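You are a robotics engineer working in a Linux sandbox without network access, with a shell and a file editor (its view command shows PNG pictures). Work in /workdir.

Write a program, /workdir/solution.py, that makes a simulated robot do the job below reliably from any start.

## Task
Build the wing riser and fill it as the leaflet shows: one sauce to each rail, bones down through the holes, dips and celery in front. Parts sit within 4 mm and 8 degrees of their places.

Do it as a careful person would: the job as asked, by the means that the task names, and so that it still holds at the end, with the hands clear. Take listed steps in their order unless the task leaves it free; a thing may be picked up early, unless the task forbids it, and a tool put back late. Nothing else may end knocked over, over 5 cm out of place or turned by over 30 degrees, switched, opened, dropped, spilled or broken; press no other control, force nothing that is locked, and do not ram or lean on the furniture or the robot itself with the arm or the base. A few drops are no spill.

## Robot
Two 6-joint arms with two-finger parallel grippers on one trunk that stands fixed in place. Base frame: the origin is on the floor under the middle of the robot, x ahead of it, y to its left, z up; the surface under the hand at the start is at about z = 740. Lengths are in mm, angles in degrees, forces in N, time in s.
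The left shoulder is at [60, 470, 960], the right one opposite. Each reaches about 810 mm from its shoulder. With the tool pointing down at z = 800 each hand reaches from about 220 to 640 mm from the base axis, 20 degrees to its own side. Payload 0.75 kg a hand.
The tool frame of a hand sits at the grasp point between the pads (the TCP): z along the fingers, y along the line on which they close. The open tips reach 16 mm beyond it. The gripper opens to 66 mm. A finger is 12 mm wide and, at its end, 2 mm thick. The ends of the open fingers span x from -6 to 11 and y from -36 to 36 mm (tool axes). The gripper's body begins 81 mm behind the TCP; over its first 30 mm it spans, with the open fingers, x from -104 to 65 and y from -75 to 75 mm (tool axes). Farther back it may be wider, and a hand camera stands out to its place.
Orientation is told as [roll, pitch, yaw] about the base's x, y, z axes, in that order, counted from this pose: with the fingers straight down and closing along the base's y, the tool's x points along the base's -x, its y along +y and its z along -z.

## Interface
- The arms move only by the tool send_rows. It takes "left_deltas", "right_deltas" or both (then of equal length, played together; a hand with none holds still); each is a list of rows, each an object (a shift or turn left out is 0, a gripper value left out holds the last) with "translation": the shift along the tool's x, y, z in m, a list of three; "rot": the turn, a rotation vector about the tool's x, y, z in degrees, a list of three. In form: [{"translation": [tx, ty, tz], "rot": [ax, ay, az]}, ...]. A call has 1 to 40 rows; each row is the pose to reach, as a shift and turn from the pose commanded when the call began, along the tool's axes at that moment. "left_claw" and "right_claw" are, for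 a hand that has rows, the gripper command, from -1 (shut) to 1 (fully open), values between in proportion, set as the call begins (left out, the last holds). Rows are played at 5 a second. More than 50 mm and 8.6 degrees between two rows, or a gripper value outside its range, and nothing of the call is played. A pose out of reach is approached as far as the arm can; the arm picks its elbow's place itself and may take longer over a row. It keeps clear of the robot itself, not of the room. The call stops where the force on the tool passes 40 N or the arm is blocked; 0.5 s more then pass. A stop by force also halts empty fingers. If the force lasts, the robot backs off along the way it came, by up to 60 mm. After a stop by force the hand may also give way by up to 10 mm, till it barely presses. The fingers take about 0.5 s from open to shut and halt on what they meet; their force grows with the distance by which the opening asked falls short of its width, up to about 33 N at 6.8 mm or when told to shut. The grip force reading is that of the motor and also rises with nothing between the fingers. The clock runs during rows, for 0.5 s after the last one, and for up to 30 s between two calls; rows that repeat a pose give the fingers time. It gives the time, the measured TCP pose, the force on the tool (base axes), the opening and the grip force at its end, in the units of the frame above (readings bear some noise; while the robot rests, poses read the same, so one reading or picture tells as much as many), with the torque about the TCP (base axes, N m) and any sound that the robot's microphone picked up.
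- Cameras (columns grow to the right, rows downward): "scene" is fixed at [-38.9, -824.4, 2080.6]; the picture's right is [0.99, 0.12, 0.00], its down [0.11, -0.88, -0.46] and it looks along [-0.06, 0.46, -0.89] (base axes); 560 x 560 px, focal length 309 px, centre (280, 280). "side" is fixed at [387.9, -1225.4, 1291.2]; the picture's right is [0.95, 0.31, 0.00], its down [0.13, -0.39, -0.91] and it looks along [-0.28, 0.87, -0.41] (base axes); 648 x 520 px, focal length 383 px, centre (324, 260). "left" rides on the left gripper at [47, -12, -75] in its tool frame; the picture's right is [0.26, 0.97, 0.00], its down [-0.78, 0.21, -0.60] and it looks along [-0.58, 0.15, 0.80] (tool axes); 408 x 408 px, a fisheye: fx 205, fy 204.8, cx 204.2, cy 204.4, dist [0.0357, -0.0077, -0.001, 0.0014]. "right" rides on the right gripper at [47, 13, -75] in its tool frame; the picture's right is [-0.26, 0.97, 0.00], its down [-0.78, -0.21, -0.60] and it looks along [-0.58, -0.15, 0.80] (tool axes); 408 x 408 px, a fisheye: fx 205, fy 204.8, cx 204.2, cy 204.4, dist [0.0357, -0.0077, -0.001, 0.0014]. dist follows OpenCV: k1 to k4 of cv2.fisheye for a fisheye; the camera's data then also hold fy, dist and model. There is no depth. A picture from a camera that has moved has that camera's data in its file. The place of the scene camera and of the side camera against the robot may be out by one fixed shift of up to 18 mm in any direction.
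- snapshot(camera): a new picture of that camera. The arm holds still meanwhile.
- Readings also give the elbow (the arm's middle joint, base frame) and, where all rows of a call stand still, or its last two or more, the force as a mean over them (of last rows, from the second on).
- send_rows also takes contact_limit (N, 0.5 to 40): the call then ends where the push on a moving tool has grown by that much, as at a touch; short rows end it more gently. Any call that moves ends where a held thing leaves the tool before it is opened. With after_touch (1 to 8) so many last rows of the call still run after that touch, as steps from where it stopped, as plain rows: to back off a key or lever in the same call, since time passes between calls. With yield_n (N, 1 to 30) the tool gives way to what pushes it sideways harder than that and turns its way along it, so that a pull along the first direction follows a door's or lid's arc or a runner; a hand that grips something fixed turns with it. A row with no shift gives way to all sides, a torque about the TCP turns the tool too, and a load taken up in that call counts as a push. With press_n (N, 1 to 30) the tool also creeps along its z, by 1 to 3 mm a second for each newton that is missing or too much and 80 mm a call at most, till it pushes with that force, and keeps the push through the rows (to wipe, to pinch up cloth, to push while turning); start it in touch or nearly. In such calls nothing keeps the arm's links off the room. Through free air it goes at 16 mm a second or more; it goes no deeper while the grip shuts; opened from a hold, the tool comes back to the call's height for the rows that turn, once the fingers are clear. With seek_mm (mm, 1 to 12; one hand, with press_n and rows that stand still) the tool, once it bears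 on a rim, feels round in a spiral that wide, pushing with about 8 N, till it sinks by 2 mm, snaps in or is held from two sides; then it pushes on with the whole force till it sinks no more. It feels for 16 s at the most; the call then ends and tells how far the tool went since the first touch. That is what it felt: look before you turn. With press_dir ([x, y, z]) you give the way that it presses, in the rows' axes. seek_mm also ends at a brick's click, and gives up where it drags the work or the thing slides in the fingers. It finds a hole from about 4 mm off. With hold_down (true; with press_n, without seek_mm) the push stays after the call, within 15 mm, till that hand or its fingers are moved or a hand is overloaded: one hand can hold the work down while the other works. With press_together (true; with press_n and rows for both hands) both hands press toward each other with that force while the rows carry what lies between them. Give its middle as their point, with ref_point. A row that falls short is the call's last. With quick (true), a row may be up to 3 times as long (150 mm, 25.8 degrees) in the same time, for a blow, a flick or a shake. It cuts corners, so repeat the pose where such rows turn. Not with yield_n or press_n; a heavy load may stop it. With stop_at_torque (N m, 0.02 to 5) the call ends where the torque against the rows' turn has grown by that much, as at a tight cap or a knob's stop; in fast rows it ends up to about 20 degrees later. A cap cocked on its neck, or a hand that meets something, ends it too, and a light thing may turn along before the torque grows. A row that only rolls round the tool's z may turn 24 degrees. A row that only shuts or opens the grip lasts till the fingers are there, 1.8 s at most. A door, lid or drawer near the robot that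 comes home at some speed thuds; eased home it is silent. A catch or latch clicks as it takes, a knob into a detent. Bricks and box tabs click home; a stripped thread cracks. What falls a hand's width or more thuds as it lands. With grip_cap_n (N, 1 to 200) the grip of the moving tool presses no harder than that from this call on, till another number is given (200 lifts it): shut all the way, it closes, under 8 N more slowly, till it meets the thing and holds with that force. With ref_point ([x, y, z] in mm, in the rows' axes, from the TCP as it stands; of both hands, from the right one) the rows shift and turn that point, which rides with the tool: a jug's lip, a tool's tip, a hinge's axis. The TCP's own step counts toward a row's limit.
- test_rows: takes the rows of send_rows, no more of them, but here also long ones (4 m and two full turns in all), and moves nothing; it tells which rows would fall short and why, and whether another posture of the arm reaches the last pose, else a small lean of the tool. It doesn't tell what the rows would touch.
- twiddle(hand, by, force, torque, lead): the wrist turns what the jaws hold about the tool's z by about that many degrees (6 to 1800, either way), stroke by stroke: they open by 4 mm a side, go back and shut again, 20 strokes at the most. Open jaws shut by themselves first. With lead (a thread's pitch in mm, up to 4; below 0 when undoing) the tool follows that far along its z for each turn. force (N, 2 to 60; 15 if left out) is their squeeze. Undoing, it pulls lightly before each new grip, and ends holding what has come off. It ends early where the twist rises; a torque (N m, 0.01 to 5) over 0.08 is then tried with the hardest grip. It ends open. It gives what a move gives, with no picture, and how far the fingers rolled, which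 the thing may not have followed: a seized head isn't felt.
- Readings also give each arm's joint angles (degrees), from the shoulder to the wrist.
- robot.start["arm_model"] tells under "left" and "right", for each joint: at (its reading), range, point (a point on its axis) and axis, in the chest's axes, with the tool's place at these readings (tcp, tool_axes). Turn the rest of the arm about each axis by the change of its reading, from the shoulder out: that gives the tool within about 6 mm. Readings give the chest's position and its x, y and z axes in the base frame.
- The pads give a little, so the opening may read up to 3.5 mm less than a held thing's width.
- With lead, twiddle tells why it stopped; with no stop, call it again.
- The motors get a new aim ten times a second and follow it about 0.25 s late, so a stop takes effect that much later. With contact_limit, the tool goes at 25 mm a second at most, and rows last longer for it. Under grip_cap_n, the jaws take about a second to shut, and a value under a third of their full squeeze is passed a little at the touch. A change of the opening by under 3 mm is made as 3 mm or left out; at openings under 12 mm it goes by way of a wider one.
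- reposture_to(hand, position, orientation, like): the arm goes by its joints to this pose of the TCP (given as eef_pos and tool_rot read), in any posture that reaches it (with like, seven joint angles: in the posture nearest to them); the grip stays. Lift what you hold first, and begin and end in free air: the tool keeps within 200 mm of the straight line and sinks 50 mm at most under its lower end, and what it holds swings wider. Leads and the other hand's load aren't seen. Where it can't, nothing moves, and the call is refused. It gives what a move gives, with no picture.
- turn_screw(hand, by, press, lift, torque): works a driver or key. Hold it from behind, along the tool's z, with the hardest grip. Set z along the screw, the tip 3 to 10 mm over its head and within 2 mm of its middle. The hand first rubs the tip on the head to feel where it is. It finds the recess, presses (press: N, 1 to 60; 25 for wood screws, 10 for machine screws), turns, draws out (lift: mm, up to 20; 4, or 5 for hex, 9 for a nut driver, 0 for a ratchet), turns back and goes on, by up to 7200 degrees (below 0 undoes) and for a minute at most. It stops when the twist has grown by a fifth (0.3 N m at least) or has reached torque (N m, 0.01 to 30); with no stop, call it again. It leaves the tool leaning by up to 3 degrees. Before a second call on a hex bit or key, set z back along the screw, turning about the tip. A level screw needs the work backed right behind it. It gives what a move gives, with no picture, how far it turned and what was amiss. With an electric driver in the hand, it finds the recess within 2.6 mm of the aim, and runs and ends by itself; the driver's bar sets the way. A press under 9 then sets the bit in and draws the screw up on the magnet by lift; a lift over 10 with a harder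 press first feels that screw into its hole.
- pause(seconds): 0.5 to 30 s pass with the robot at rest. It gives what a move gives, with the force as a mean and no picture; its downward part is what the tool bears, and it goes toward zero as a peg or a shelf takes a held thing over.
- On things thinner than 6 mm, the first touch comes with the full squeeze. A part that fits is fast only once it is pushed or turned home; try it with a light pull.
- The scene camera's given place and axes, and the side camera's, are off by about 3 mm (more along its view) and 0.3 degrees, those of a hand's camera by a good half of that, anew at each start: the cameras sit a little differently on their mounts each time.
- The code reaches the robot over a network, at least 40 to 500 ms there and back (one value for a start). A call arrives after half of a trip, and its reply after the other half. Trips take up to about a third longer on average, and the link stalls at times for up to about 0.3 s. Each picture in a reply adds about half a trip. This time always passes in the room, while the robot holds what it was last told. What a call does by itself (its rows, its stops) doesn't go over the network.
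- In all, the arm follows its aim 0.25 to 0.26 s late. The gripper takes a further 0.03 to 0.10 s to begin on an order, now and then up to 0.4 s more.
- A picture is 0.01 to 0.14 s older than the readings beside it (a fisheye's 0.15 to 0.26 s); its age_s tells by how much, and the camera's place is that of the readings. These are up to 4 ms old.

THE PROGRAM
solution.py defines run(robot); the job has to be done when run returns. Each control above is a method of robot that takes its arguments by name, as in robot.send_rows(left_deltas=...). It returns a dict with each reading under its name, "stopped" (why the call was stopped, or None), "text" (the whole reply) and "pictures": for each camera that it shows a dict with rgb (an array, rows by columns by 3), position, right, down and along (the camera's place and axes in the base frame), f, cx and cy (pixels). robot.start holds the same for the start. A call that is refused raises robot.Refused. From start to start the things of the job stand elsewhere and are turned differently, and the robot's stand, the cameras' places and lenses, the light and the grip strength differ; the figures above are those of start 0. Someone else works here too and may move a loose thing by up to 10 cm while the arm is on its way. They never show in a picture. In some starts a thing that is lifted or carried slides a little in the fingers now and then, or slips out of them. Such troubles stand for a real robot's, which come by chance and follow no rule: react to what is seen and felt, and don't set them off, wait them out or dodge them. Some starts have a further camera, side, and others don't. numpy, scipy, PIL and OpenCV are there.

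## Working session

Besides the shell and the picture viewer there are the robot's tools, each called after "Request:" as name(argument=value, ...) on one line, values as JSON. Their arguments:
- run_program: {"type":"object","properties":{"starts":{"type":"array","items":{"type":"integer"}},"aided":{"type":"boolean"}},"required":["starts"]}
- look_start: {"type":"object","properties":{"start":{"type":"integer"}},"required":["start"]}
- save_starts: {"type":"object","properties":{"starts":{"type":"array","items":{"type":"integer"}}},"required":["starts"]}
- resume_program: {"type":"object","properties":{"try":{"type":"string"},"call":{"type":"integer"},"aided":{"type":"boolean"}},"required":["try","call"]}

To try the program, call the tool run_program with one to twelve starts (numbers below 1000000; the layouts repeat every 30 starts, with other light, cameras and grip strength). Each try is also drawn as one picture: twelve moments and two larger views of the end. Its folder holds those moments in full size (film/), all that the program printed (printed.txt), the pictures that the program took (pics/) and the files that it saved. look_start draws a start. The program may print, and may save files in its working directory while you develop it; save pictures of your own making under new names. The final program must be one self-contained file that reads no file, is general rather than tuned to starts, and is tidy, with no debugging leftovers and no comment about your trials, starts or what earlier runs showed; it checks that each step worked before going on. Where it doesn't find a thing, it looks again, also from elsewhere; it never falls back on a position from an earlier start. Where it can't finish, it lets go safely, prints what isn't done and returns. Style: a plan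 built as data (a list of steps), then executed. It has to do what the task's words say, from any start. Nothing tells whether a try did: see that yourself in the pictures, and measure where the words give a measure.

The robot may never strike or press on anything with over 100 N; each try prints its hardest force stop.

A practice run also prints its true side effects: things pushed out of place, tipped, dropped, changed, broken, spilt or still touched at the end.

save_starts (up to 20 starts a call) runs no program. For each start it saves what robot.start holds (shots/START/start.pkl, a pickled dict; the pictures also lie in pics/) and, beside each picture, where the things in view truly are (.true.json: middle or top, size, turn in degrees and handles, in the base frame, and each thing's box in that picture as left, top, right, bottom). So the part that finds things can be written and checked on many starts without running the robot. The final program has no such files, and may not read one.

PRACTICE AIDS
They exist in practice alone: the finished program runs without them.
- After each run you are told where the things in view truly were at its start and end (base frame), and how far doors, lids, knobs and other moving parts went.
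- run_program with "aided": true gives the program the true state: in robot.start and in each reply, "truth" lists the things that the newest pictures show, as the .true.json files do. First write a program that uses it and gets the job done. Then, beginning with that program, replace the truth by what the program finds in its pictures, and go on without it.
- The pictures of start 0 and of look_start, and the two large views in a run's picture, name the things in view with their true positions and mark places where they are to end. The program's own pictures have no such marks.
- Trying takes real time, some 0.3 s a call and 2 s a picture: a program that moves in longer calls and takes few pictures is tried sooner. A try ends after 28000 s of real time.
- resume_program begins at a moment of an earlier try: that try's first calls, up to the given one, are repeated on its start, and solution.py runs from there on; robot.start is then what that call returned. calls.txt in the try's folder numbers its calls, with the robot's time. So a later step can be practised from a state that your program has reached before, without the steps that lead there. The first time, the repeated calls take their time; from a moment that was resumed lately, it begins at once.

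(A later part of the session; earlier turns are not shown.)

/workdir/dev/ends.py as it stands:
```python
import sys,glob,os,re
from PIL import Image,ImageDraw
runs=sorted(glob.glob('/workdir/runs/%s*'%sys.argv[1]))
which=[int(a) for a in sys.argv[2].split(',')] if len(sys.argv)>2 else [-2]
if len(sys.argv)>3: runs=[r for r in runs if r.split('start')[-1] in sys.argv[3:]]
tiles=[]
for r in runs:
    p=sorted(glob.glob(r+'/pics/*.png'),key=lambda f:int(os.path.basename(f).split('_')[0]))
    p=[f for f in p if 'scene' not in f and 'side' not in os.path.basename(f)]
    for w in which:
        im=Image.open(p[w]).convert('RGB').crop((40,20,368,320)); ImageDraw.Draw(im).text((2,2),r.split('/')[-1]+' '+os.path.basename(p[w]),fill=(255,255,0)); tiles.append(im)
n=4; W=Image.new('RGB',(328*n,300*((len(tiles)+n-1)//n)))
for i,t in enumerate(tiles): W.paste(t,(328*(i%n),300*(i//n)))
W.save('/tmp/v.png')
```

Request:
run_program(starts=[353,354,355,356,357,358,372,373,375,376,377,389])

```text
start 353: the program ran to its end; ended at 1407 s after 1128 calls; force stops 0; side effects: none; picture: runs/045_start353/film.png
truly, at the start (base frame, mm): wing riser board middle [512.0, -40.0, 752.0], turned -90.0 degrees; drip pan middle [415.0, 218.0, 752.0], turned -90.0 degrees; stepped side middle [419.0, 377.0, 802.0], turned -90.0 degrees; stepped side middle [419.0, 333.0, 802.0], turned -90.0 degrees; wing rail middle [520.0, 265.0, 757.0], turned -90.0 degrees; buffalo chicken lollipop middle [497.0, -304.0, 760.0], turned -84.0 degrees; buffalo chicken lollipop middle [602.0, -354.0, 760.0], turned -84.0 degrees; buffalo chicken lollipop middle [391.0, -254.0, 760.0], turned -84.0 degrees; wing rail middle [576.0, 265.0, 757.0], turned -90.0 degrees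; barbecue chicken lollipop middle [590.0, -235.0, 760.0], turned -84.0 degrees; barbecue chicken lollipop middle [397.0, -314.0, 760.0], turned -84.0 degrees; barbecue chicken lollipop middle [502.0, -364.0, 760.0], turned -84.0 degrees; wing rail middle [632.0, 265.0, 757.0], turned -90.0 degrees; lemon chicken lollipop middle [403.0, -373.0, 760.0], turned -84.0 degrees; lemon chicken lollipop middle [491.0, -244.0, 760.0], turned -84.0 degrees; lemon chicken lollipop middle [596.0, -294.0, 760.0], turned -84.0 degrees
truly, at the end (base frame, mm): wing riser board middle [512.0, -40.0, 752.0], turned -90.0 degrees; drip pan middle [552.0, -40.0, 768.0], turned 90.0 degrees; stepped side middle [552.0, 58.0, 806.0], turned -90.0 degrees; stepped side middle [552.0, -138.0, 806.0], turned -90.0 degrees; wing rail middle [506.0, -40.0, 815.0], turned -90.0 degrees; buffalo chicken lollipop middle [506.0, -40.0, 817.0], turned -78.0 degrees; buffalo chicken lollipop middle [506.0, 18.0, 817.0], turned 172.0 degrees; buffalo chicken lollipop middle [506.0, -98.0, 817.0], turned -90.0 degrees; wing rail middle [553.0, -40.0, 835.0], turned -90.0 degrees; barbecue chicken lollipop middle [553.0, 18.0, 837.0], turned 132.0 degrees; barbecue chicken lollipop middle [553.0, -98.0, 837.0], turned -90.0 degrees; barbecue chicken lollipop middle [553.0, -40.0, 837.0], turned -78.0 degrees; wing rail middle [598.0, -40.0, 855.0], turned -90.0 degrees; lemon chicken lollipop middle [598.0, -99.0, 857.0], turned -89.0 degrees; lemon chicken lollipop middle [599.0, -40.0, 857.0], turned -87.0 degrees; lemon chicken lollipop middle [599.0, 18.0, 857.0], turned -60.0 degrees
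Trying again: the red cup is not where it was.
The wing riser is built and filled.

start 354: the program ran to its end; ended at 1500 s after 1271 calls; force stops 0; side effects: none; picture: runs/045_start354/film.png
truly, at the start (base frame, mm): wing riser board middle [493.0, 5.0, 752.0], turned -94.0 degrees; drip pan middle [415.0, 268.0, 752.0], turned -90.0 degrees; stepped side middle [419.0, 427.0, 802.0], turned -90.0 degrees; stepped side middle [419.0, 383.0, 802.0], turned -90.0 degrees; wing rail middle [520.0, 315.0, 757.0], turned -90.0 degrees; buffalo chicken lollipop middle [513.0, -257.0, 760.0], turned -92.0 degrees; buffalo chicken lollipop middle [611.0, -320.0, 760.0], turned -92.0 degrees; buffalo chicken lollipop middle [415.0, -194.0, 760.0], turned -92.0 degrees; wing rail middle [576.0, 315.0, 757.0], turned -90.0 degrees; barbecue chicken lollipop middle [615.0, -200.0, 760.0], turned -92.0 degrees; barbecue chicken lollipop middle [413.0, -253.0, 760.0], turned -92.0 degrees; barbecue chicken lollipop middle [511.0, -316.0, 760.0], turned -92.0 degrees; wing rail middle [632.0, 315.0, 757.0], turned -90.0 degrees; lemon chicken lollipop middle [411.0, -313.0, 760.0], turned -92.0 degrees; lemon chicken lollipop middle [515.0, -196.0, 760.0], turned -92.0 degrees; lemon chicken lollipop middle [613.0, -259.0, 760.0], turned -92.0 degrees
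truly, at the end (base frame, mm): wing riser board middle [493.0, 5.0, 752.0], turned -94.0 degrees; drip pan middle [534.0, 3.0, 768.0], turned 86.0 degrees; stepped side middle [525.0, -96.0, 806.0], turned -94.0 degrees; stepped side middle [540.0, 99.0, 806.0], turned -94.0 degrees; wing rail middle [487.0, 5.0, 815.0], turned -95.0 degrees; buffalo chicken lollipop middle [488.0, 6.0, 817.0], turned -83.0 degrees; buffalo chicken lollipop middle [492.0, 63.0, 817.0], turned -41.0 degrees; buffalo chicken lollipop middle [483.0, -53.0, 817.0], turned -98.0 degrees; wing rail middle [533.0, 3.0, 835.0], turned -94.0 degrees; barbecue chicken lollipop middle [538.0, 61.0, 837.0], turned 133.0 degrees; barbecue chicken lollipop middle [529.0, -55.0, 837.0], turned -94.0 degrees; barbecue chicken lollipop middle [533.0, 3.0, 837.0], turned -83.0 degrees; wing rail middle [579.0, -1.0, 855.0], turned -94.0 degrees; lemon chicken lollipop middle [575.0, -59.0, 857.0], turned -86.0 degrees; lemon chicken lollipop middle [579.0, -1.0, 857.0], turned -82.0 degrees; lemon chicken lollipop middle [583.0, 56.0, 857.0], turned -65.0 degrees
The wing riser is built and filled.

start 355: the program ran to its end; ended at 1218 s after 754 calls; force stops 0; side effects: none; picture: runs/045_start355/film.png
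truly, at the start (base frame, mm): wing riser board middle [509.0, 31.0, 752.0], turned -91.0 degrees; drip pan middle [465.0, 318.0, 752.0], turned -90.0 degrees; stepped side middle [469.0, 477.0, 802.0], turned -90.0 degrees; stepped side middle [469.0, 433.0, 802.0], turned -90.0 degrees; wing rail middle [570.0, 365.0, 757.0], turned -90.0 degrees; buffalo chicken lollipop middle [556.0, -225.0, 760.0], turned -87.0 degrees; buffalo chicken lollipop middle [659.0, -279.0, 760.0], turned -87.0 degrees; buffalo chicken lollipop middle [452.0, -171.0, 760.0], turned -87.0 degrees; wing rail middle [626.0, 365.0, 757.0], turned -90.0 degrees; barbecue chicken lollipop middle [652.0, -159.0, 760.0], turned -87.0 degrees; barbecue chicken lollipop middle [456.0, -230.0, 760.0], turned -87.0 degrees; barbecue chicken lollipop middle [559.0, -284.0, 760.0], turned -87.0 degrees; wing rail middle [682.0, 365.0, 757.0], turned -90.0 degrees; lemon chicken lollipop middle [459.0, -290.0, 760.0], turned -87.0 degrees; lemon chicken lollipop middle [552.0, -165.0, 760.0], turned -87.0 degrees; lemon chicken lollipop middle [655.0, -218.0, 760.0], turned -87.0 degrees
truly, at the end (base frame, mm): wing riser board middle [510.0, 31.0, 752.0], turned -91.0 degrees; drip pan middle [550.0, 30.0, 768.0], turned 90.0 degrees; stepped side middle [552.0, 128.0, 806.0], turned -91.0 degrees; stepped side middle [548.0, -68.0, 806.0], turned -91.0 degrees; wing rail middle [504.0, 31.0, 815.0], turned -91.0 degrees; buffalo chicken lollipop middle [556.0, -225.0, 760.0], turned -87.0 degrees; buffalo chicken lollipop middle [659.0, -279.0, 760.0], turned -87.0 degrees; buffalo chicken lollipop middle [452.0, -171.0, 760.0], turned -87.0 degrees; wing rail middle [597.0, 28.0, 855.0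], turned -91.0 degrees; barbecue chicken lollipop middle [652.0, -159.0, 760.0], turned -87.0 degrees; barbecue chicken lollipop middle [456.0, -230.0, 760.0], turned -87.0 degrees; barbecue chicken lollipop middle [559.0, -284.0, 760.0], turned -87.0 degrees; wing rail middle [550.0, 29.0, 835.0], turned -91.0 degrees; lemon chicken lollipop middle [459.0, -290.0, 760.0], turned -87.0 degrees; lemon chicken lollipop middle [440.0, 80.0, 773.0], turned 58.0 degrees; lemon chicken lollipop middle [655.0, -218.0, 760.0], turned -87.0 degrees
Trying again: the yellow lollipop doesn't go into its place.
Trying again: the yellow lollipop doesn't go into its place.
Trying again: the yellow lollipop doesn't go into its place.
Trying again: the yellow lollipop is not where it was.
Trying again: the yellow lollipop is not where it was.
Trying again: the yellow lollipop is not where it was.
Trying again: the yellow lollipop is not where it was.
Stopped: the yellow lollipop is not where it was.
Not done: yellow lollipop, yellow lollipop, yellow lollipop, brown lollipop, brown lollipop, brown lollipop, red lollipop, red lollipop, red lollipop, pale cup, red cup, green cup, celery, celery.

start 356: the program ran to its end; ended at 1861 s after 1307 calls; force stops 0; side effects: none; picture: runs/045_start356/film.png
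truly, at the start (base frame, mm): wing riser board middle [504.0, 103.0, 752.0], turned -89.0 degrees; drip pan middle [410.0, 369.0, 752.0], turned -90.0 degrees; stepped side middle [414.0, 528.0, 802.0], turned -90.0 degrees; stepped side middle [414.0, 484.0, 802.0], turned -90.0 degrees; wing rail middle [515.0, 416.0, 757.0], turned -90.0 degrees; buffalo chicken lollipop middle [503.0, -174.0, 760.0], turned -94.0 degrees; buffalo chicken lollipop middle [598.0, -241.0, 760.0], turned -94.0 degrees; buffalo chicken lollipop middle [408.0, -107.0, 760.0], turned -94.0 degrees; wing rail middle [571.0, 416.0, 757.0], turned -90.0 degrees; barbecue chicken lollipop middle [607.0, -122.0, 760.0], turned -94.0 degrees; barbecue chicken lollipop middle [403.0, -166.0, 760.0], turned -94.0 degrees; barbecue chicken lollipop middle [499.0, -233.0, 760.0], turned -94.0 degrees; wing rail middle [627.0, 416.0, 757.0], turned -90.0 degrees; lemon chicken lollipop middle [399.0, -226.0, 760.0], turned -94.0 degrees; lemon chicken lollipop middle [508.0, -114.0, 760.0], turned -94.0 degrees; lemon chicken lollipop middle [603.0, -181.0, 760.0], turned -94.0 degrees
truly, at the end (base frame, mm): wing riser board middle [504.0, 103.0, 752.0], turned -89.0 degrees; drip pan middle [543.0, 104.0, 768.0], turned 92.0 degrees; stepped side middle [545.0, 6.0, 806.0], turned -89.0 degrees; stepped side middle [542.0, 202.0, 806.0], turned -89.0 degrees; wing rail middle [499.0, 102.0, 815.0], turned -89.0 degrees; buffalo chicken lollipop middle [499.0, 102.0, 817.0], turned 164.0 degrees; buffalo chicken lollipop middle [497.0, 160.0, 817.0], turned -4.0 degrees; buffalo chicken lollipop middle [500.0, 44.0, 817.0], turned -89.0 degrees; wing rail middle [545.0, 104.0, 835.0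], turned 91.0 degrees; barbecue chicken lollipop middle [544.0, 162.0, 837.0], turned 2.0 degrees; barbecue chicken lollipop middle [546.0, 47.0, 837.0], turned -66.0 degrees; barbecue chicken lollipop middle [545.0, 104.0, 837.0], turned -11.0 degrees; wing rail middle [590.0, 104.0, 855.0], turned -89.0 degrees; lemon chicken lollipop middle [590.0, 46.0, 857.0], turned -68.0 degrees; lemon chicken lollipop middle [590.0, 104.0, 857.0], turned 108.0 degrees; lemon chicken lollipop middle [589.0, 162.0, 857.0], turned -78.0 degrees
The wing riser is built and filled.

start 357: the program ran to its end; ended at 1691 s after 1272 calls; force stops 0; side effects: none; picture: runs/045_start357/film.png
truly, at the start (base frame, mm): wing riser board middle [502.0, 6.0, 752.0], turned -89.0 degrees; drip pan middle [415.0, 268.0, 752.0], turned -90.0 degrees; stepped side middle [419.0, 427.0, 802.0], turned -90.0 degrees; stepped side middle [419.0, 383.0, 802.0], turned -90.0 degrees; wing rail middle [520.0, 315.0, 757.0], turned -90.0 degrees; buffalo chicken lollipop middle [511.0, -261.0, 760.0], turned -91.0 degrees; buffalo chicken lollipop middle [610.0, -323.0, 760.0], turned -91.0 degrees; buffalo chicken lollipop middle [413.0, -199.0, 760.0], turned -91.0 degrees; wing rail middle [576.0, 315.0, 757.0], turned -90.0 degrees; barbecue chicken lollipop middle [612.0, -203.0, 760.0], turned -91.0 degrees; barbecue chicken lollipop middle [411.0, -259.0, 760.0], turned -91.0 degrees; barbecue chicken lollipop middle [510.0, -320.0, 760.0], turned -91.0 degrees; wing rail middle [632.0, 315.0, 757.0], turned -90.0 degrees; lemon chicken lollipop middle [410.0, -319.0, 760.0], turned -91.0 degrees; lemon chicken lollipop middle [512.0, -200.0, 760.0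], turned -91.0 degrees; lemon chicken lollipop middle [611.0, -262.0, 760.0], turned -91.0 degrees
truly, at the end (base frame, mm): wing riser board middle [502.0, 7.0, 752.0], turned -89.0 degrees; drip pan middle [542.0, 7.0, 768.0], turned 92.0 degrees; stepped side middle [541.0, 105.0, 806.0], turned -89.0 degrees; stepped side middle [544.0, -91.0, 806.0], turned -89.0 degrees; wing rail middle [496.0, 7.0, 815.0], turned 91.0 degrees; buffalo chicken lollipop middle [497.0, 8.0, 817.0], turned -86.0 degrees; buffalo chicken lollipop middle [496.0, 65.0, 817.0], turned 174.0 degrees; buffalo chicken lollipop middle [497.0, -50.0, 817.0], turned -93.0 degrees; wing rail middle [543.0, 6.0, 835.0], turned -89.0 degrees; barbecue chicken lollipop middle [543.0, 65.0, 837.0], turned -5.0 degrees; barbecue chicken lollipop middle [544.0, -51.0, 837.0], turned -89.0 degrees; barbecue chicken lollipop middle [544.0, 6.0, 837.0], turned -89.0 degrees; wing rail middle [589.0, 7.0, 855.0], turned -89.0 degrees; lemon chicken lollipop middle [590.0, -50.0, 857.0], turned -90.0 degrees; lemon chicken lollipop middle [589.0, 8.0, 857.0], turned -89.0 degrees; lemon chicken lollipop middle [588.0, 65.0, 857.0], turned -48.0 degrees
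The wing riser is built and filled.

start 358: the program ran to its end; ended at 1466 s after 1193 calls; force stops 0; side effects: none; picture: runs/045_start358/film.png
truly, at the start (base frame, mm): wing riser board middle [515.0, 0.0, 752.0], turned -89.0 degrees; drip pan middle [415.0, 268.0, 752.0], turned -90.0 degrees; stepped side middle [419.0, 427.0, 802.0], turned -90.0 degrees; stepped side middle [419.0, 383.0, 802.0], turned -90.0 degrees; wing rail middle [520.0, 315.0, 757.0], turned -90.0 degrees; buffalo chicken lollipop middle [511.0, -277.0, 760.0], turned -90.0 degrees; buffalo chicken lollipop middle [611.0, -337.0, 760.0], turned -90.0 degrees; buffalo chicken lollipop middle [410.0, -218.0, 760.0], turned -90.0 degrees; wing rail middle [576.0, 315.0, 757.0], turned -90.0 degrees; barbecue chicken lollipop middle [610.0, -217.0, 760.0], turned -90.0 degrees; barbecue chicken lollipop middle [411.0, -277.0, 760.0], turned -90.0 degrees; barbecue chicken lollipop middle [511.0, -337.0, 760.0], turned -90.0 degrees; wing rail middle [632.0, 315.0, 757.0], turned -90.0 degrees; lemon chicken lollipop middle [411.0, -337.0, 760.0], turned -90.0 degrees; lemon chicken lollipop middle [510.0, -217.0, 760.0], turned -90.0 degrees; lemon chicken lollipop middle [611.0, -277.0, 760.0], turned -90.0 degrees
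truly, at the end (base frame, mm): wing riser board middle [515.0, 0.0, 752.0], turned -89.0 degrees; drip pan middle [556.0, 0.0, 768.0], turned 91.0 degrees; stepped side middle [557.0, -97.0, 806.0], turned -89.0 degrees; stepped side middle [554.0, 99.0, 806.0], turned -90.0 degrees; wing rail middle [510.0, 1.0, 815.0], turned -89.0 degrees; buffalo chicken lollipop middle [510.0, 1.0, 817.0], turned -77.0 degrees; buffalo chicken lollipop middle [508.0, 59.0, 817.0], turned 171.0 degrees; buffalo chicken lollipop middle [511.0, -57.0, 817.0], turned -87.0 degrees; wing rail middle [557.0, 1.0, 835.0], turned -89.0 degrees; barbecue chicken lollipop middle [556.0, 59.0, 837.0], turned 142.0 degrees; barbecue chicken lollipop middle [557.0, -57.0, 837.0], turned -79.0 degrees; barbecue chicken lollipop middle [556.0, 2.0, 837.0], turned -78.0 degrees; wing rail middle [603.0, 1.0, 855.0], turned -89.0 degrees; lemon chicken lollipop middle [603.0, -58.0, 857.0], turned -89.0 degrees; lemon chicken lollipop middle [603.0, 1.0, 857.0], turned -88.0 degrees; lemon chicken lollipop middle [602.0, 59.0, 857.0], turned 117.0 degrees
Trying again: the green cup is not where it was.
The wing riser is built and filled.

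start 372: the program ran to its end; ended at 1642 s after 1253 calls; force stops 0; side effects: none; picture: runs/045_start372/film.png
truly, at the start (base frame, mm): wing riser board middle [558.0, 57.0, 752.0], turned -92.0 degrees; drip pan middle [465.0, 328.0, 752.0], turned -93.0 degrees; stepped side middle [477.0, 486.0, 802.0], turned -93.0 degrees; stepped side middle [475.0, 442.0, 802.0], turned -93.0 degrees; wing rail middle [572.0, 369.0, 757.0], turned -93.0 degrees; buffalo chicken lollipop middle [545.0, -217.0, 760.0], turned -89.0 degrees; buffalo chicken lollipop middle [646.0, -275.0, 760.0], turned -89.0 degrees; buffalo chicken lollipop middle [443.0, -160.0, 760.0], turned -89.0 degrees; wing rail middle [628.0, 367.0, 757.0], turned -93.0 degrees; barbecue chicken lollipop middle [643.0, -155.0, 760.0], turned -89.0 degrees; barbecue chicken lollipop middle [445.0, -219.0, 760.0], turned -89.0 degrees; barbecue chicken lollipop middle [546.0, -277.0, 760.0], turned -89.0 degrees; wing rail middle [684.0, 364.0, 757.0], turned -93.0 degrees; lemon chicken lollipop middle [446.0, -279.0, 760.0], turned -89.0 degrees; lemon chicken lollipop middle [543.0, -157.0, 760.0], turned -89.0 degrees; lemon chicken lollipop middle [645.0, -214.0, 760.0], turned -89.0 degrees
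truly, at the end (base frame, mm): wing riser board middle [558.0, 55.0, 752.0], turned -93.0 degrees; drip pan middle [599.0, 54.0, 768.0], turned 87.0 degrees; stepped side middle [602.0, 152.0, 806.0], turned -93.0 degrees; stepped side middle [594.0, -44.0, 806.0], turned -93.0 degrees; wing rail middle [553.0, 56.0, 815.0], turned -92.0 degrees; buffalo chicken lollipop middle [553.0, 56.0, 817.0], turned 165.0 degrees; buffalo chicken lollipop middle [555.0, 113.0, 817.0], turned -173.0 degrees; buffalo chicken lollipop middle [551.0, -2.0, 817.0], turned -91.0 degrees; wing rail middle [644.0, 52.0, 855.0], turned -92.0 degrees; barbecue chicken lollipop middle [602.0, 112.0, 837.0], turned -2.0 degrees; barbecue chicken lollipop middle [597.0, -4.0, 837.0], turned -74.0 degrees; barbecue chicken lollipop middle [599.0, 54.0, 837.0], turned -11.0 degrees; wing rail middle [599.0, 54.0, 835.0], turned -92.0 degrees; lemon chicken lollipop middle [642.0, -6.0, 857.0], turned -30.0 degrees; lemon chicken lollipop middle [644.0, 51.0, 857.0], turned 156.0 degrees; lemon chicken lollipop middle [647.0, 109.0, 857.0], turned 164.0 degrees
The wing riser is built and filled.

start 373: the program ran to its end; ended at 1839 s after 1271 calls; force stops 0; side effects: none; picture: runs/045_start373/film.png
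truly, at the start (base frame, mm): wing riser board middle [518.0, -22.0, 752.0], turned -88.0 degrees; drip pan middle [465.0, 268.0, 752.0], turned -90.0 degrees; stepped side middle [469.0, 427.0, 802.0], turned -90.0 degrees; stepped side middle [469.0, 383.0, 802.0], turned -90.0 degrees; wing rail middle [570.0, 315.0, 757.0], turned -90.0 degrees; buffalo chicken lollipop middle [540.0, -275.0, 760.0], turned -88.0 degrees; buffalo chicken lollipop middle [642.0, -332.0, 760.0], turned -88.0 degrees; buffalo chicken lollipop middle [438.0, -218.0, 760.0], turned -88.0 degrees; wing rail middle [626.0, 315.0, 757.0], turned -90.0 degrees; barbecue chicken lollipop middle [638.0, -212.0, 760.0], turned -88.0 degrees; barbecue chicken lollipop middle [440.0, -278.0, 760.0], turned -88.0 degrees; barbecue chicken lollipop middle [542.0, -335.0, 760.0], turned -88.0 degrees; wing rail middle [682.0, 315.0, 757.0], turned -90.0 degrees; lemon chicken lollipop middle [442.0, -337.0, 760.0], turned -88.0 degrees; lemon chicken lollipop middle [538.0, -215.0, 760.0], turned -88.0 degrees; lemon chicken lollipop middle [640.0, -272.0, 760.0], turned -88.0 degrees
truly, at the end (base frame, mm): wing riser board middle [522.0, -20.0, 752.0], turned -87.0 degrees; drip pan middle [561.0, -18.0, 768.0], turned 93.0 degrees; stepped side middle [567.0, -116.0, 806.0], turned -87.0 degrees; stepped side middle [558.0, 80.0, 806.0], turned -87.0 degrees; wing rail middle [517.0, -20.0, 815.0], turned -88.0 degrees; buffalo chicken lollipop middle [517.0, -20.0, 817.0], turned -86.0 degrees; buffalo chicken lollipop middle [515.0, 38.0, 817.0], turned 170.0 degrees; buffalo chicken lollipop middle [519.0, -78.0, 817.0], turned -85.0 degrees; wing rail middle [609.0, -17.0,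 855.0], turned -87.0 degrees; barbecue chicken lollipop middle [561.0, 41.0, 837.0], turned 142.0 degrees; barbecue chicken lollipop middle [566.0, -75.0, 837.0], turned -89.0 degrees; barbecue chicken lollipop middle [563.0, -17.0, 837.0], turned -83.0 degrees; wing rail middle [563.0, -17.0, 835.0], turned -87.0 degrees; lemon chicken lollipop middle [612.0, -75.0, 857.0], turned -88.0 degrees; lemon chicken lollipop middle [609.0, -17.0, 857.0], turned -31.0 degrees; lemon chicken lollipop middle [607.0, 41.0, 857.0], turned -21.0 degrees
Trying again: the right arm was stopped: stopped in row 7 (right hand): the held thing left the tool; the commanded pose is now the measured one.
Trying again: the celery doesn't sit in its place.
The wing riser is built and filled.

start 375: the program ran to its end; ended at 2000 s after 1420 calls; force stops 0; side effects: none; picture: runs/045_start375/film.png
truly, at the start (base frame, mm): wing riser board middle [522.0, 117.0, 752.0], turned -89.0 degrees; drip pan middle [472.0, 367.0, 752.0], turned -89.0 degrees; stepped side middle [474.0, 526.0, 802.0], turned -89.0 degrees; stepped side middle [475.0, 482.0, 802.0], turned -89.0 degrees; wing rail middle [577.0, 415.0, 757.0], turned -89.0 degrees; buffalo chicken lollipop middle [557.0, -141.0, 760.0], turned -89.0 degrees; buffalo chicken lollipop middle [658.0, -199.0, 760.0], turned -89.0 degrees; buffalo chicken lollipop middle [456.0, -83.0, 760.0], turned -89.0 degrees; wing rail middle [632.0, 416.0, 757.0], turned -89.0 degrees; barbecue chicken lollipop middle [656.0, -79.0, 760.0], turned -89.0 degrees; barbecue chicken lollipop middle [457.0, -143.0, 760.0], turned -89.0 degrees; barbecue chicken lollipop middle [558.0, -201.0, 760.0], turned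 -89.0 degrees; wing rail middle [688.0, 416.0, 757.0], turned -89.0 degrees; lemon chicken lollipop middle [458.0, -203.0, 760.0], turned -89.0 degrees; lemon chicken lollipop middle [556.0, -81.0, 760.0], turned -89.0 degrees; lemon chicken lollipop middle [657.0, -139.0, 760.0], turned -89.0 degrees
truly, at the end (base frame, mm): wing riser board middle [523.0, 116.0, 752.0], turned -89.0 degrees; drip pan middle [564.0, 118.0, 770.0], turned 91.0 degrees; stepped side middle [566.0, 19.0, 806.0], turned -89.0 degrees; stepped side middle [561.0, 214.0, 806.0], turned -89.0 degrees; wing rail middle [518.0, 114.0, 815.0], turned 92.0 degrees; buffalo chicken lollipop middle [518.0, 114.0, 817.0], turned -24.0 degrees; buffalo chicken lollipop middle [516.0, 172.0, 817.0], turned -1.0 degrees; buffalo chicken lollipop middle [520.0, 57.0, 817.0], turned -73.0 degrees; wing rail middle [564.0, 117.0, 835.0], turned -89.0 degrees; barbecue chicken lollipop middle [563.0, 175.0, 837.0], turned 10.0 degrees; barbecue chicken lollipop middle [565.0, 59.0, 837.0], turned -66.0 degrees; barbecue chicken lollipop middle [564.0, 117.0, 837.0], turned -176.0 degrees; wing rail middle [611.0, 117.0, 855.0], turned -89.0 degrees; lemon chicken lollipop middle [613.0, 59.0, 857.0], turned -55.0 degrees; lemon chicken lollipop middle [611.0, 117.0, 857.0], turned 136.0 degrees; lemon chicken lollipop middle [609.0, 175.0, 857.0], turned 126.0 degrees
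The wing riser is built and filled.

start 376: the program ran to its end; ended at 1679 s after 1217 calls; force stops 0; side effects: none; picture: runs/045_start376/film.png
truly, at the start (base frame, mm): wing riser board middle [532.0, 116.0, 752.0], turned -90.0 degrees; drip pan middle [468.0, 370.0, 752.0], turned -91.0 degrees; stepped side middle [475.0, 529.0, 802.0], turned -91.0 degrees; stepped side middle [474.0, 485.0, 802.0], turned -91.0 degrees; wing rail middle [574.0, 415.0, 757.0], turned -91.0 degrees; buffalo chicken lollipop middle [550.0, -149.0, 760.0], turned -94.0 degrees; buffalo chicken lollipop middle [646.0, -216.0, 760.0], turned -94.0 degrees; buffalo chicken lollipop middle [454.0, -83.0, 760.0], turned -94.0 degrees; wing rail middle [630.0, 414.0, 757.0], turned -91.0 degrees; barbecue chicken lollipop middle [654.0, -96.0, 760.0], turned -94.0 degrees; barbecue chicken lollipop middle [450.0, -142.0, 760.0], turned -94.0 degrees; barbecue chicken lollipop middle [546.0, -209.0, 760.0], turned -94.0 degrees; wing rail middle [686.0, 413.0, 757.0], turned -91.0 degrees; lemon chicken lollipop middle [446.0, -202.0, 760.0], turned -94.0 degrees; lemon chicken lollipop middle [554.0, -89.0, 760.0], turned -94.0 degrees; lemon chicken lollipop middle [650.0, -156.0, 760.0], turned -94.0 degrees
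truly, at the end (base frame, mm): wing riser board middle [533.0, 115.0, 752.0], turned -90.0 degrees; drip pan middle [572.0, 116.0, 768.0], turned 90.0 degrees; stepped side middle [573.0, 17.0, 806.0], turned -90.0 degrees; stepped side middle [572.0, 213.0, 806.0], turned -90.0 degrees; wing rail middle [528.0, 115.0, 815.0], turned 90.0 degrees; buffalo chicken lollipop middle [527.0, 115.0, 817.0], turned 178.0 degrees; buffalo chicken lollipop middle [527.0, 173.0, 817.0], turned 176.0 degrees; buffalo chicken lollipop middle [529.0, 57.0, 817.0], turned -77.0 degrees; wing rail middle [574.0, 114.0, 835.0], turned -90.0 degrees; barbecue chicken lollipop middle [573.0, 173.0, 837.0], turned 5.0 degrees; barbecue chicken lollipop middle [575.0, 57.0, 837.0], turned -58.0 degrees; barbecue chicken lollipop middle [574.0, 114.0, 837.0], turned -176.0 degrees; wing rail middle [619.0, 115.0, 855.0], turned -89.0 degrees; lemon chicken lollipop middle [620.0, 58.0, 857.0], turned -56.0 degrees; lemon chicken lollipop middle [620.0, 115.0, 857.0], turned 149.0 degrees; lemon chicken lollipop middle [619.0, 173.0, 857.0], turned 114.0 degrees
The wing riser is built and filled.

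start 377: the program ran to its end; ended at 2074 s after 1448 calls; force stops 0; side effects: none; picture: runs/045_start377/film.png
truly, at the start (base frame, mm): wing riser board middle [554.0, 55.0, 752.0], turned -88.0 degrees; drip pan middle [465.0, 318.0, 752.0], turned -90.0 degrees; stepped side middle [469.0, 477.0, 802.0], turned -90.0 degrees; stepped side middle [469.0, 433.0, 802.0], turned -90.0 degrees; wing rail middle [570.0, 365.0, 757.0], turned -90.0 degrees; buffalo chicken lollipop middle [541.0, -195.0, 760.0], turned -90.0 degrees; buffalo chicken lollipop middle [642.0, -254.0, 760.0], turned -90.0 degrees; buffalo chicken lollipop middle [441.0, -136.0, 760.0], turned -90.0 degrees; wing rail middle [626.0, 365.0, 757.0], turned -90.0 degrees; barbecue chicken lollipop middle [641.0, -134.0, 760.0], turned -90.0 degrees; barbecue chicken lollipop middle [441.0, -195.0, 760.0], turned -90.0 degrees; barbecue chicken lollipop middle [542.0, -255.0, 760.0], turned -90.0 degrees; wing rail middle [682.0, 365.0, 757.0], turned -90.0 degrees; lemon chicken lollipop middle [442.0, -255.0, 760.0], turned -90.0 degrees; lemon chicken lollipop middle [541.0, -135.0, 760.0], turned -90.0 degrees; lemon chicken lollipop middle [641.0, -194.0, 760.0], turned -90.0 degrees
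truly, at the end (base frame, mm): wing riser board middle [534.0, 66.0, 752.0], turned -87.0 degrees; drip pan middle [574.0, 67.0, 768.0], turned 92.0 degrees; stepped side middle [569.0, 166.0, 806.0], turned -87.0 degrees; stepped side middle [578.0, -30.0, 806.0], turned -87.0 degrees; wing rail middle [529.0, 65.0, 815.0], turned 92.0 degrees; buffalo chicken lollipop middle [528.0, 66.0, 817.0], turned -77.0 degrees; buffalo chicken lollipop middle [527.0, 125.0, 817.0], turned -4.0 degrees; buffalo chicken lollipop middle [532.0, 7.0, 817.0], turned -88.0 degrees; wing rail middle [619.0, 70.0, 855.0], turned -87.0 degrees; barbecue chicken lollipop middle [571.0, 127.0, 837.0], turned 147.0 degrees; barbecue chicken lollipop middle [576.0, 10.0, 837.0], turned -77.0 degrees; barbecue chicken lollipop middle [575.0, 67.0, 837.0], turned -16.0 degrees; wing rail middle [573.0, 67.0, 835.0], turned -87.0 degrees; lemon chicken lollipop middle [622.0, 12.0, 857.0], turned -24.0 degrees; lemon chicken lollipop middle [618.0, 71.0, 857.0], turned 164.0 degrees; lemon chicken lollipop middle [618.0, 129.0, 857.0], turned -7.0 degrees
Trying again: the celery is not where it was.
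Trying again: the board is not where it was.
Trying again: the celery doesn't sit in its place.
Trying again: the celery is not where it was.
The wing riser is built and filled.

start 389: the program ran to its end; ended at 1504 s after 1168 calls; force stops 0; side effects: none; picture: runs/045_start389/film.png
truly, at the start (base frame, mm): wing riser board middle [546.0, 54.0, 752.0], turned -88.0 degrees; drip pan middle [465.0, 318.0, 752.0], turned -90.0 degrees; stepped side middle [469.0, 477.0, 802.0], turned -90.0 degrees; stepped side middle [469.0, 433.0, 802.0], turned -90.0 degrees; wing rail middle [570.0, 365.0, 757.0], turned -90.0 degrees; buffalo chicken lollipop middle [548.0, -208.0, 760.0], turned -88.0 degrees; buffalo chicken lollipop middle [650.0, -265.0, 760.0], turned -88.0 degrees; buffalo chicken lollipop middle [447.0, -151.0, 760.0], turned -88.0 degrees; wing rail middle [626.0, 365.0, 757.0], turned -90.0 degrees; barbecue chicken lollipop middle [646.0, -145.0, 760.0], turned -88.0 degrees; barbecue chicken lollipop middle [448.0, -211.0, 760.0], turned -88.0 degrees; barbecue chicken lollipop middle [550.0, -268.0, 760.0], turned -88.0 degrees; wing rail middle [682.0, 365.0, 757.0], turned -90.0 degrees; lemon chicken lollipop middle [450.0, -271.0, 760.0], turned -88.0 degrees; lemon chicken lollipop middle [546.0, -148.0, 760.0], turned -88.0 degrees; lemon chicken lollipop middle [648.0, -205.0, 760.0], turned -88.0 degrees
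truly, at the end (base frame, mm): wing riser board middle [547.0, 54.0, 752.0], turned -88.0 degrees; drip pan middle [587.0, 56.0, 768.0], turned 92.0 degrees; stepped side middle [585.0, 153.0, 806.0], turned -88.0 degrees; stepped side middle [590.0, -42.0, 806.0], turned -88.0 degrees; wing rail middle [542.0, 54.0, 815.0], turned 91.0 degrees; buffalo chicken lollipop middle [543.0, 54.0, 817.0], turned -80.0 degrees; buffalo chicken lollipop middle [541.0, 112.0, 817.0], turned 178.0 degrees; buffalo chicken lollipop middle [544.0, -4.0, 817.0], turned -91.0 degrees; wing rail middle [633.0, 57.0, 855.0], turned -89.0 degrees; barbecue chicken lollipop middle [587.0, 113.0, 837.0], turned 141.0 degrees; barbecue chicken lollipop middle [589.0, -2.0, 837.0], turned -84.0 degrees; barbecue chicken lollipop middle [588.0, 55.0, 837.0], turned -87.0 degrees; wing rail middle [588.0, 55.0, 835.0], turned -89.0 degrees; lemon chicken lollipop middle [635.0, -1.0, 857.0], turned -78.0 degrees; lemon chicken lollipop middle [634.0, 57.0, 857.0], turned 122.0 degrees; lemon chicken lollipop middle [632.0, 115.0, 857.0], turned 127.0 degrees
Trying again: the celery is not where it was.
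The wing riser is built and filled.
```

```bash
cd /workdir; cp -r src /tmp/src_045; cp solution.py /tmp/final_045.py; python3 dev/ends.py 045 -1; ls runs | tail -30
```

```text
041_start340
041_start341
042_start342
042_start343
042_start344
042_start345
042_start346
042_start347
042_start348
042_start349
042_start350
042_start351
042_start352
042_start359
043_start343
044_start13
044_start342
044_start359
045_start353
045_start354
045_start355
045_start356
045_start357
045_start358
045_start372
045_start373
045_start375
045_start376
045_start377
045_start389
```

View /tmp/v.png

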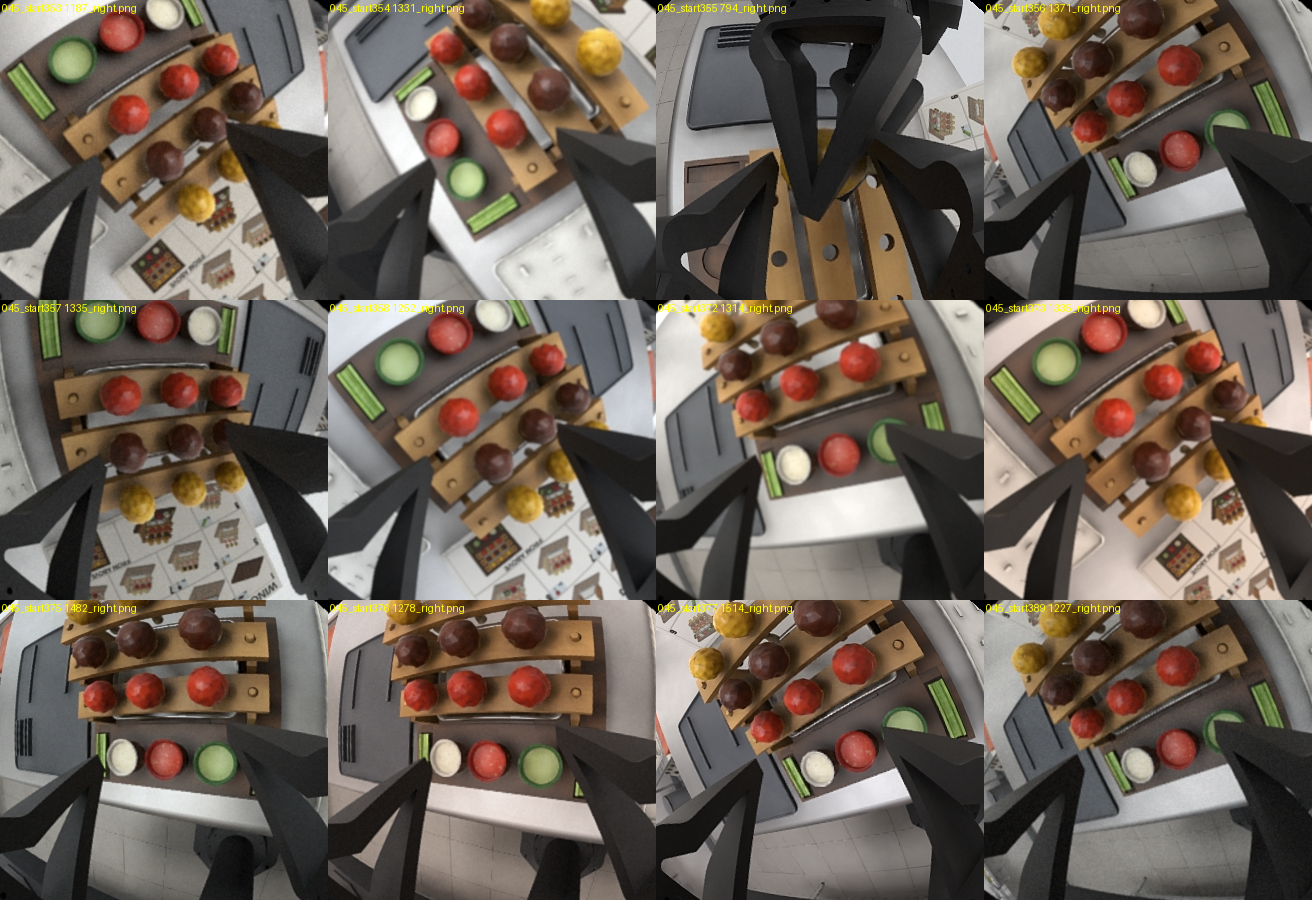

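```bash
cd /workdir; python3 dev/ends.py 045 -3; cat runs/045_start355/printed.txt; cat runs/045_start377/printed.txt; cat runs/045_start375/printed.txt; ls runs/045_start355 runs/045_start355/film; ls runs/045_start355/pics | wc -l
```

```text
Trying again: the yellow lollipop doesn't go into its place.
Trying again: the yellow lollipop doesn't go into its place.
Trying again: the yellow lollipop doesn't go into its place.
Trying again: the yellow lollipop is not where it was.
Trying again: the yellow lollipop is not where it was.
Trying again: the yellow lollipop is not where it was.
Trying again: the yellow lollipop is not where it was.
Stopped: the yellow lollipop is not where it was.
Not done: yellow lollipop, yellow lollipop, yellow lollipop, brown lollipop, brown lollipop, brown lollipop, red lollipop, red lollipop, red lollipop, pale cup, red cup, green cup, celery, celery.
Trying again: the celery is not where it was.
Trying again: the board is not where it was.
Trying again: the celery doesn't sit in its place.
Trying again: the celery is not where it was.
The wing riser is built and filled.
The wing riser is built and filled.
runs/045_start355:
calls.txt
film
film.png
pics
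printed.txt
solution.py

runs/045_start355/film:
00_0s.png
01_36s.png
02_92s.png
03_134s.png
04_195s.png
05_276s.png
06_428s.png
07_590s.png
08_727s.png
09_853s.png
10_1050s.png
11_1218s.png
596
```

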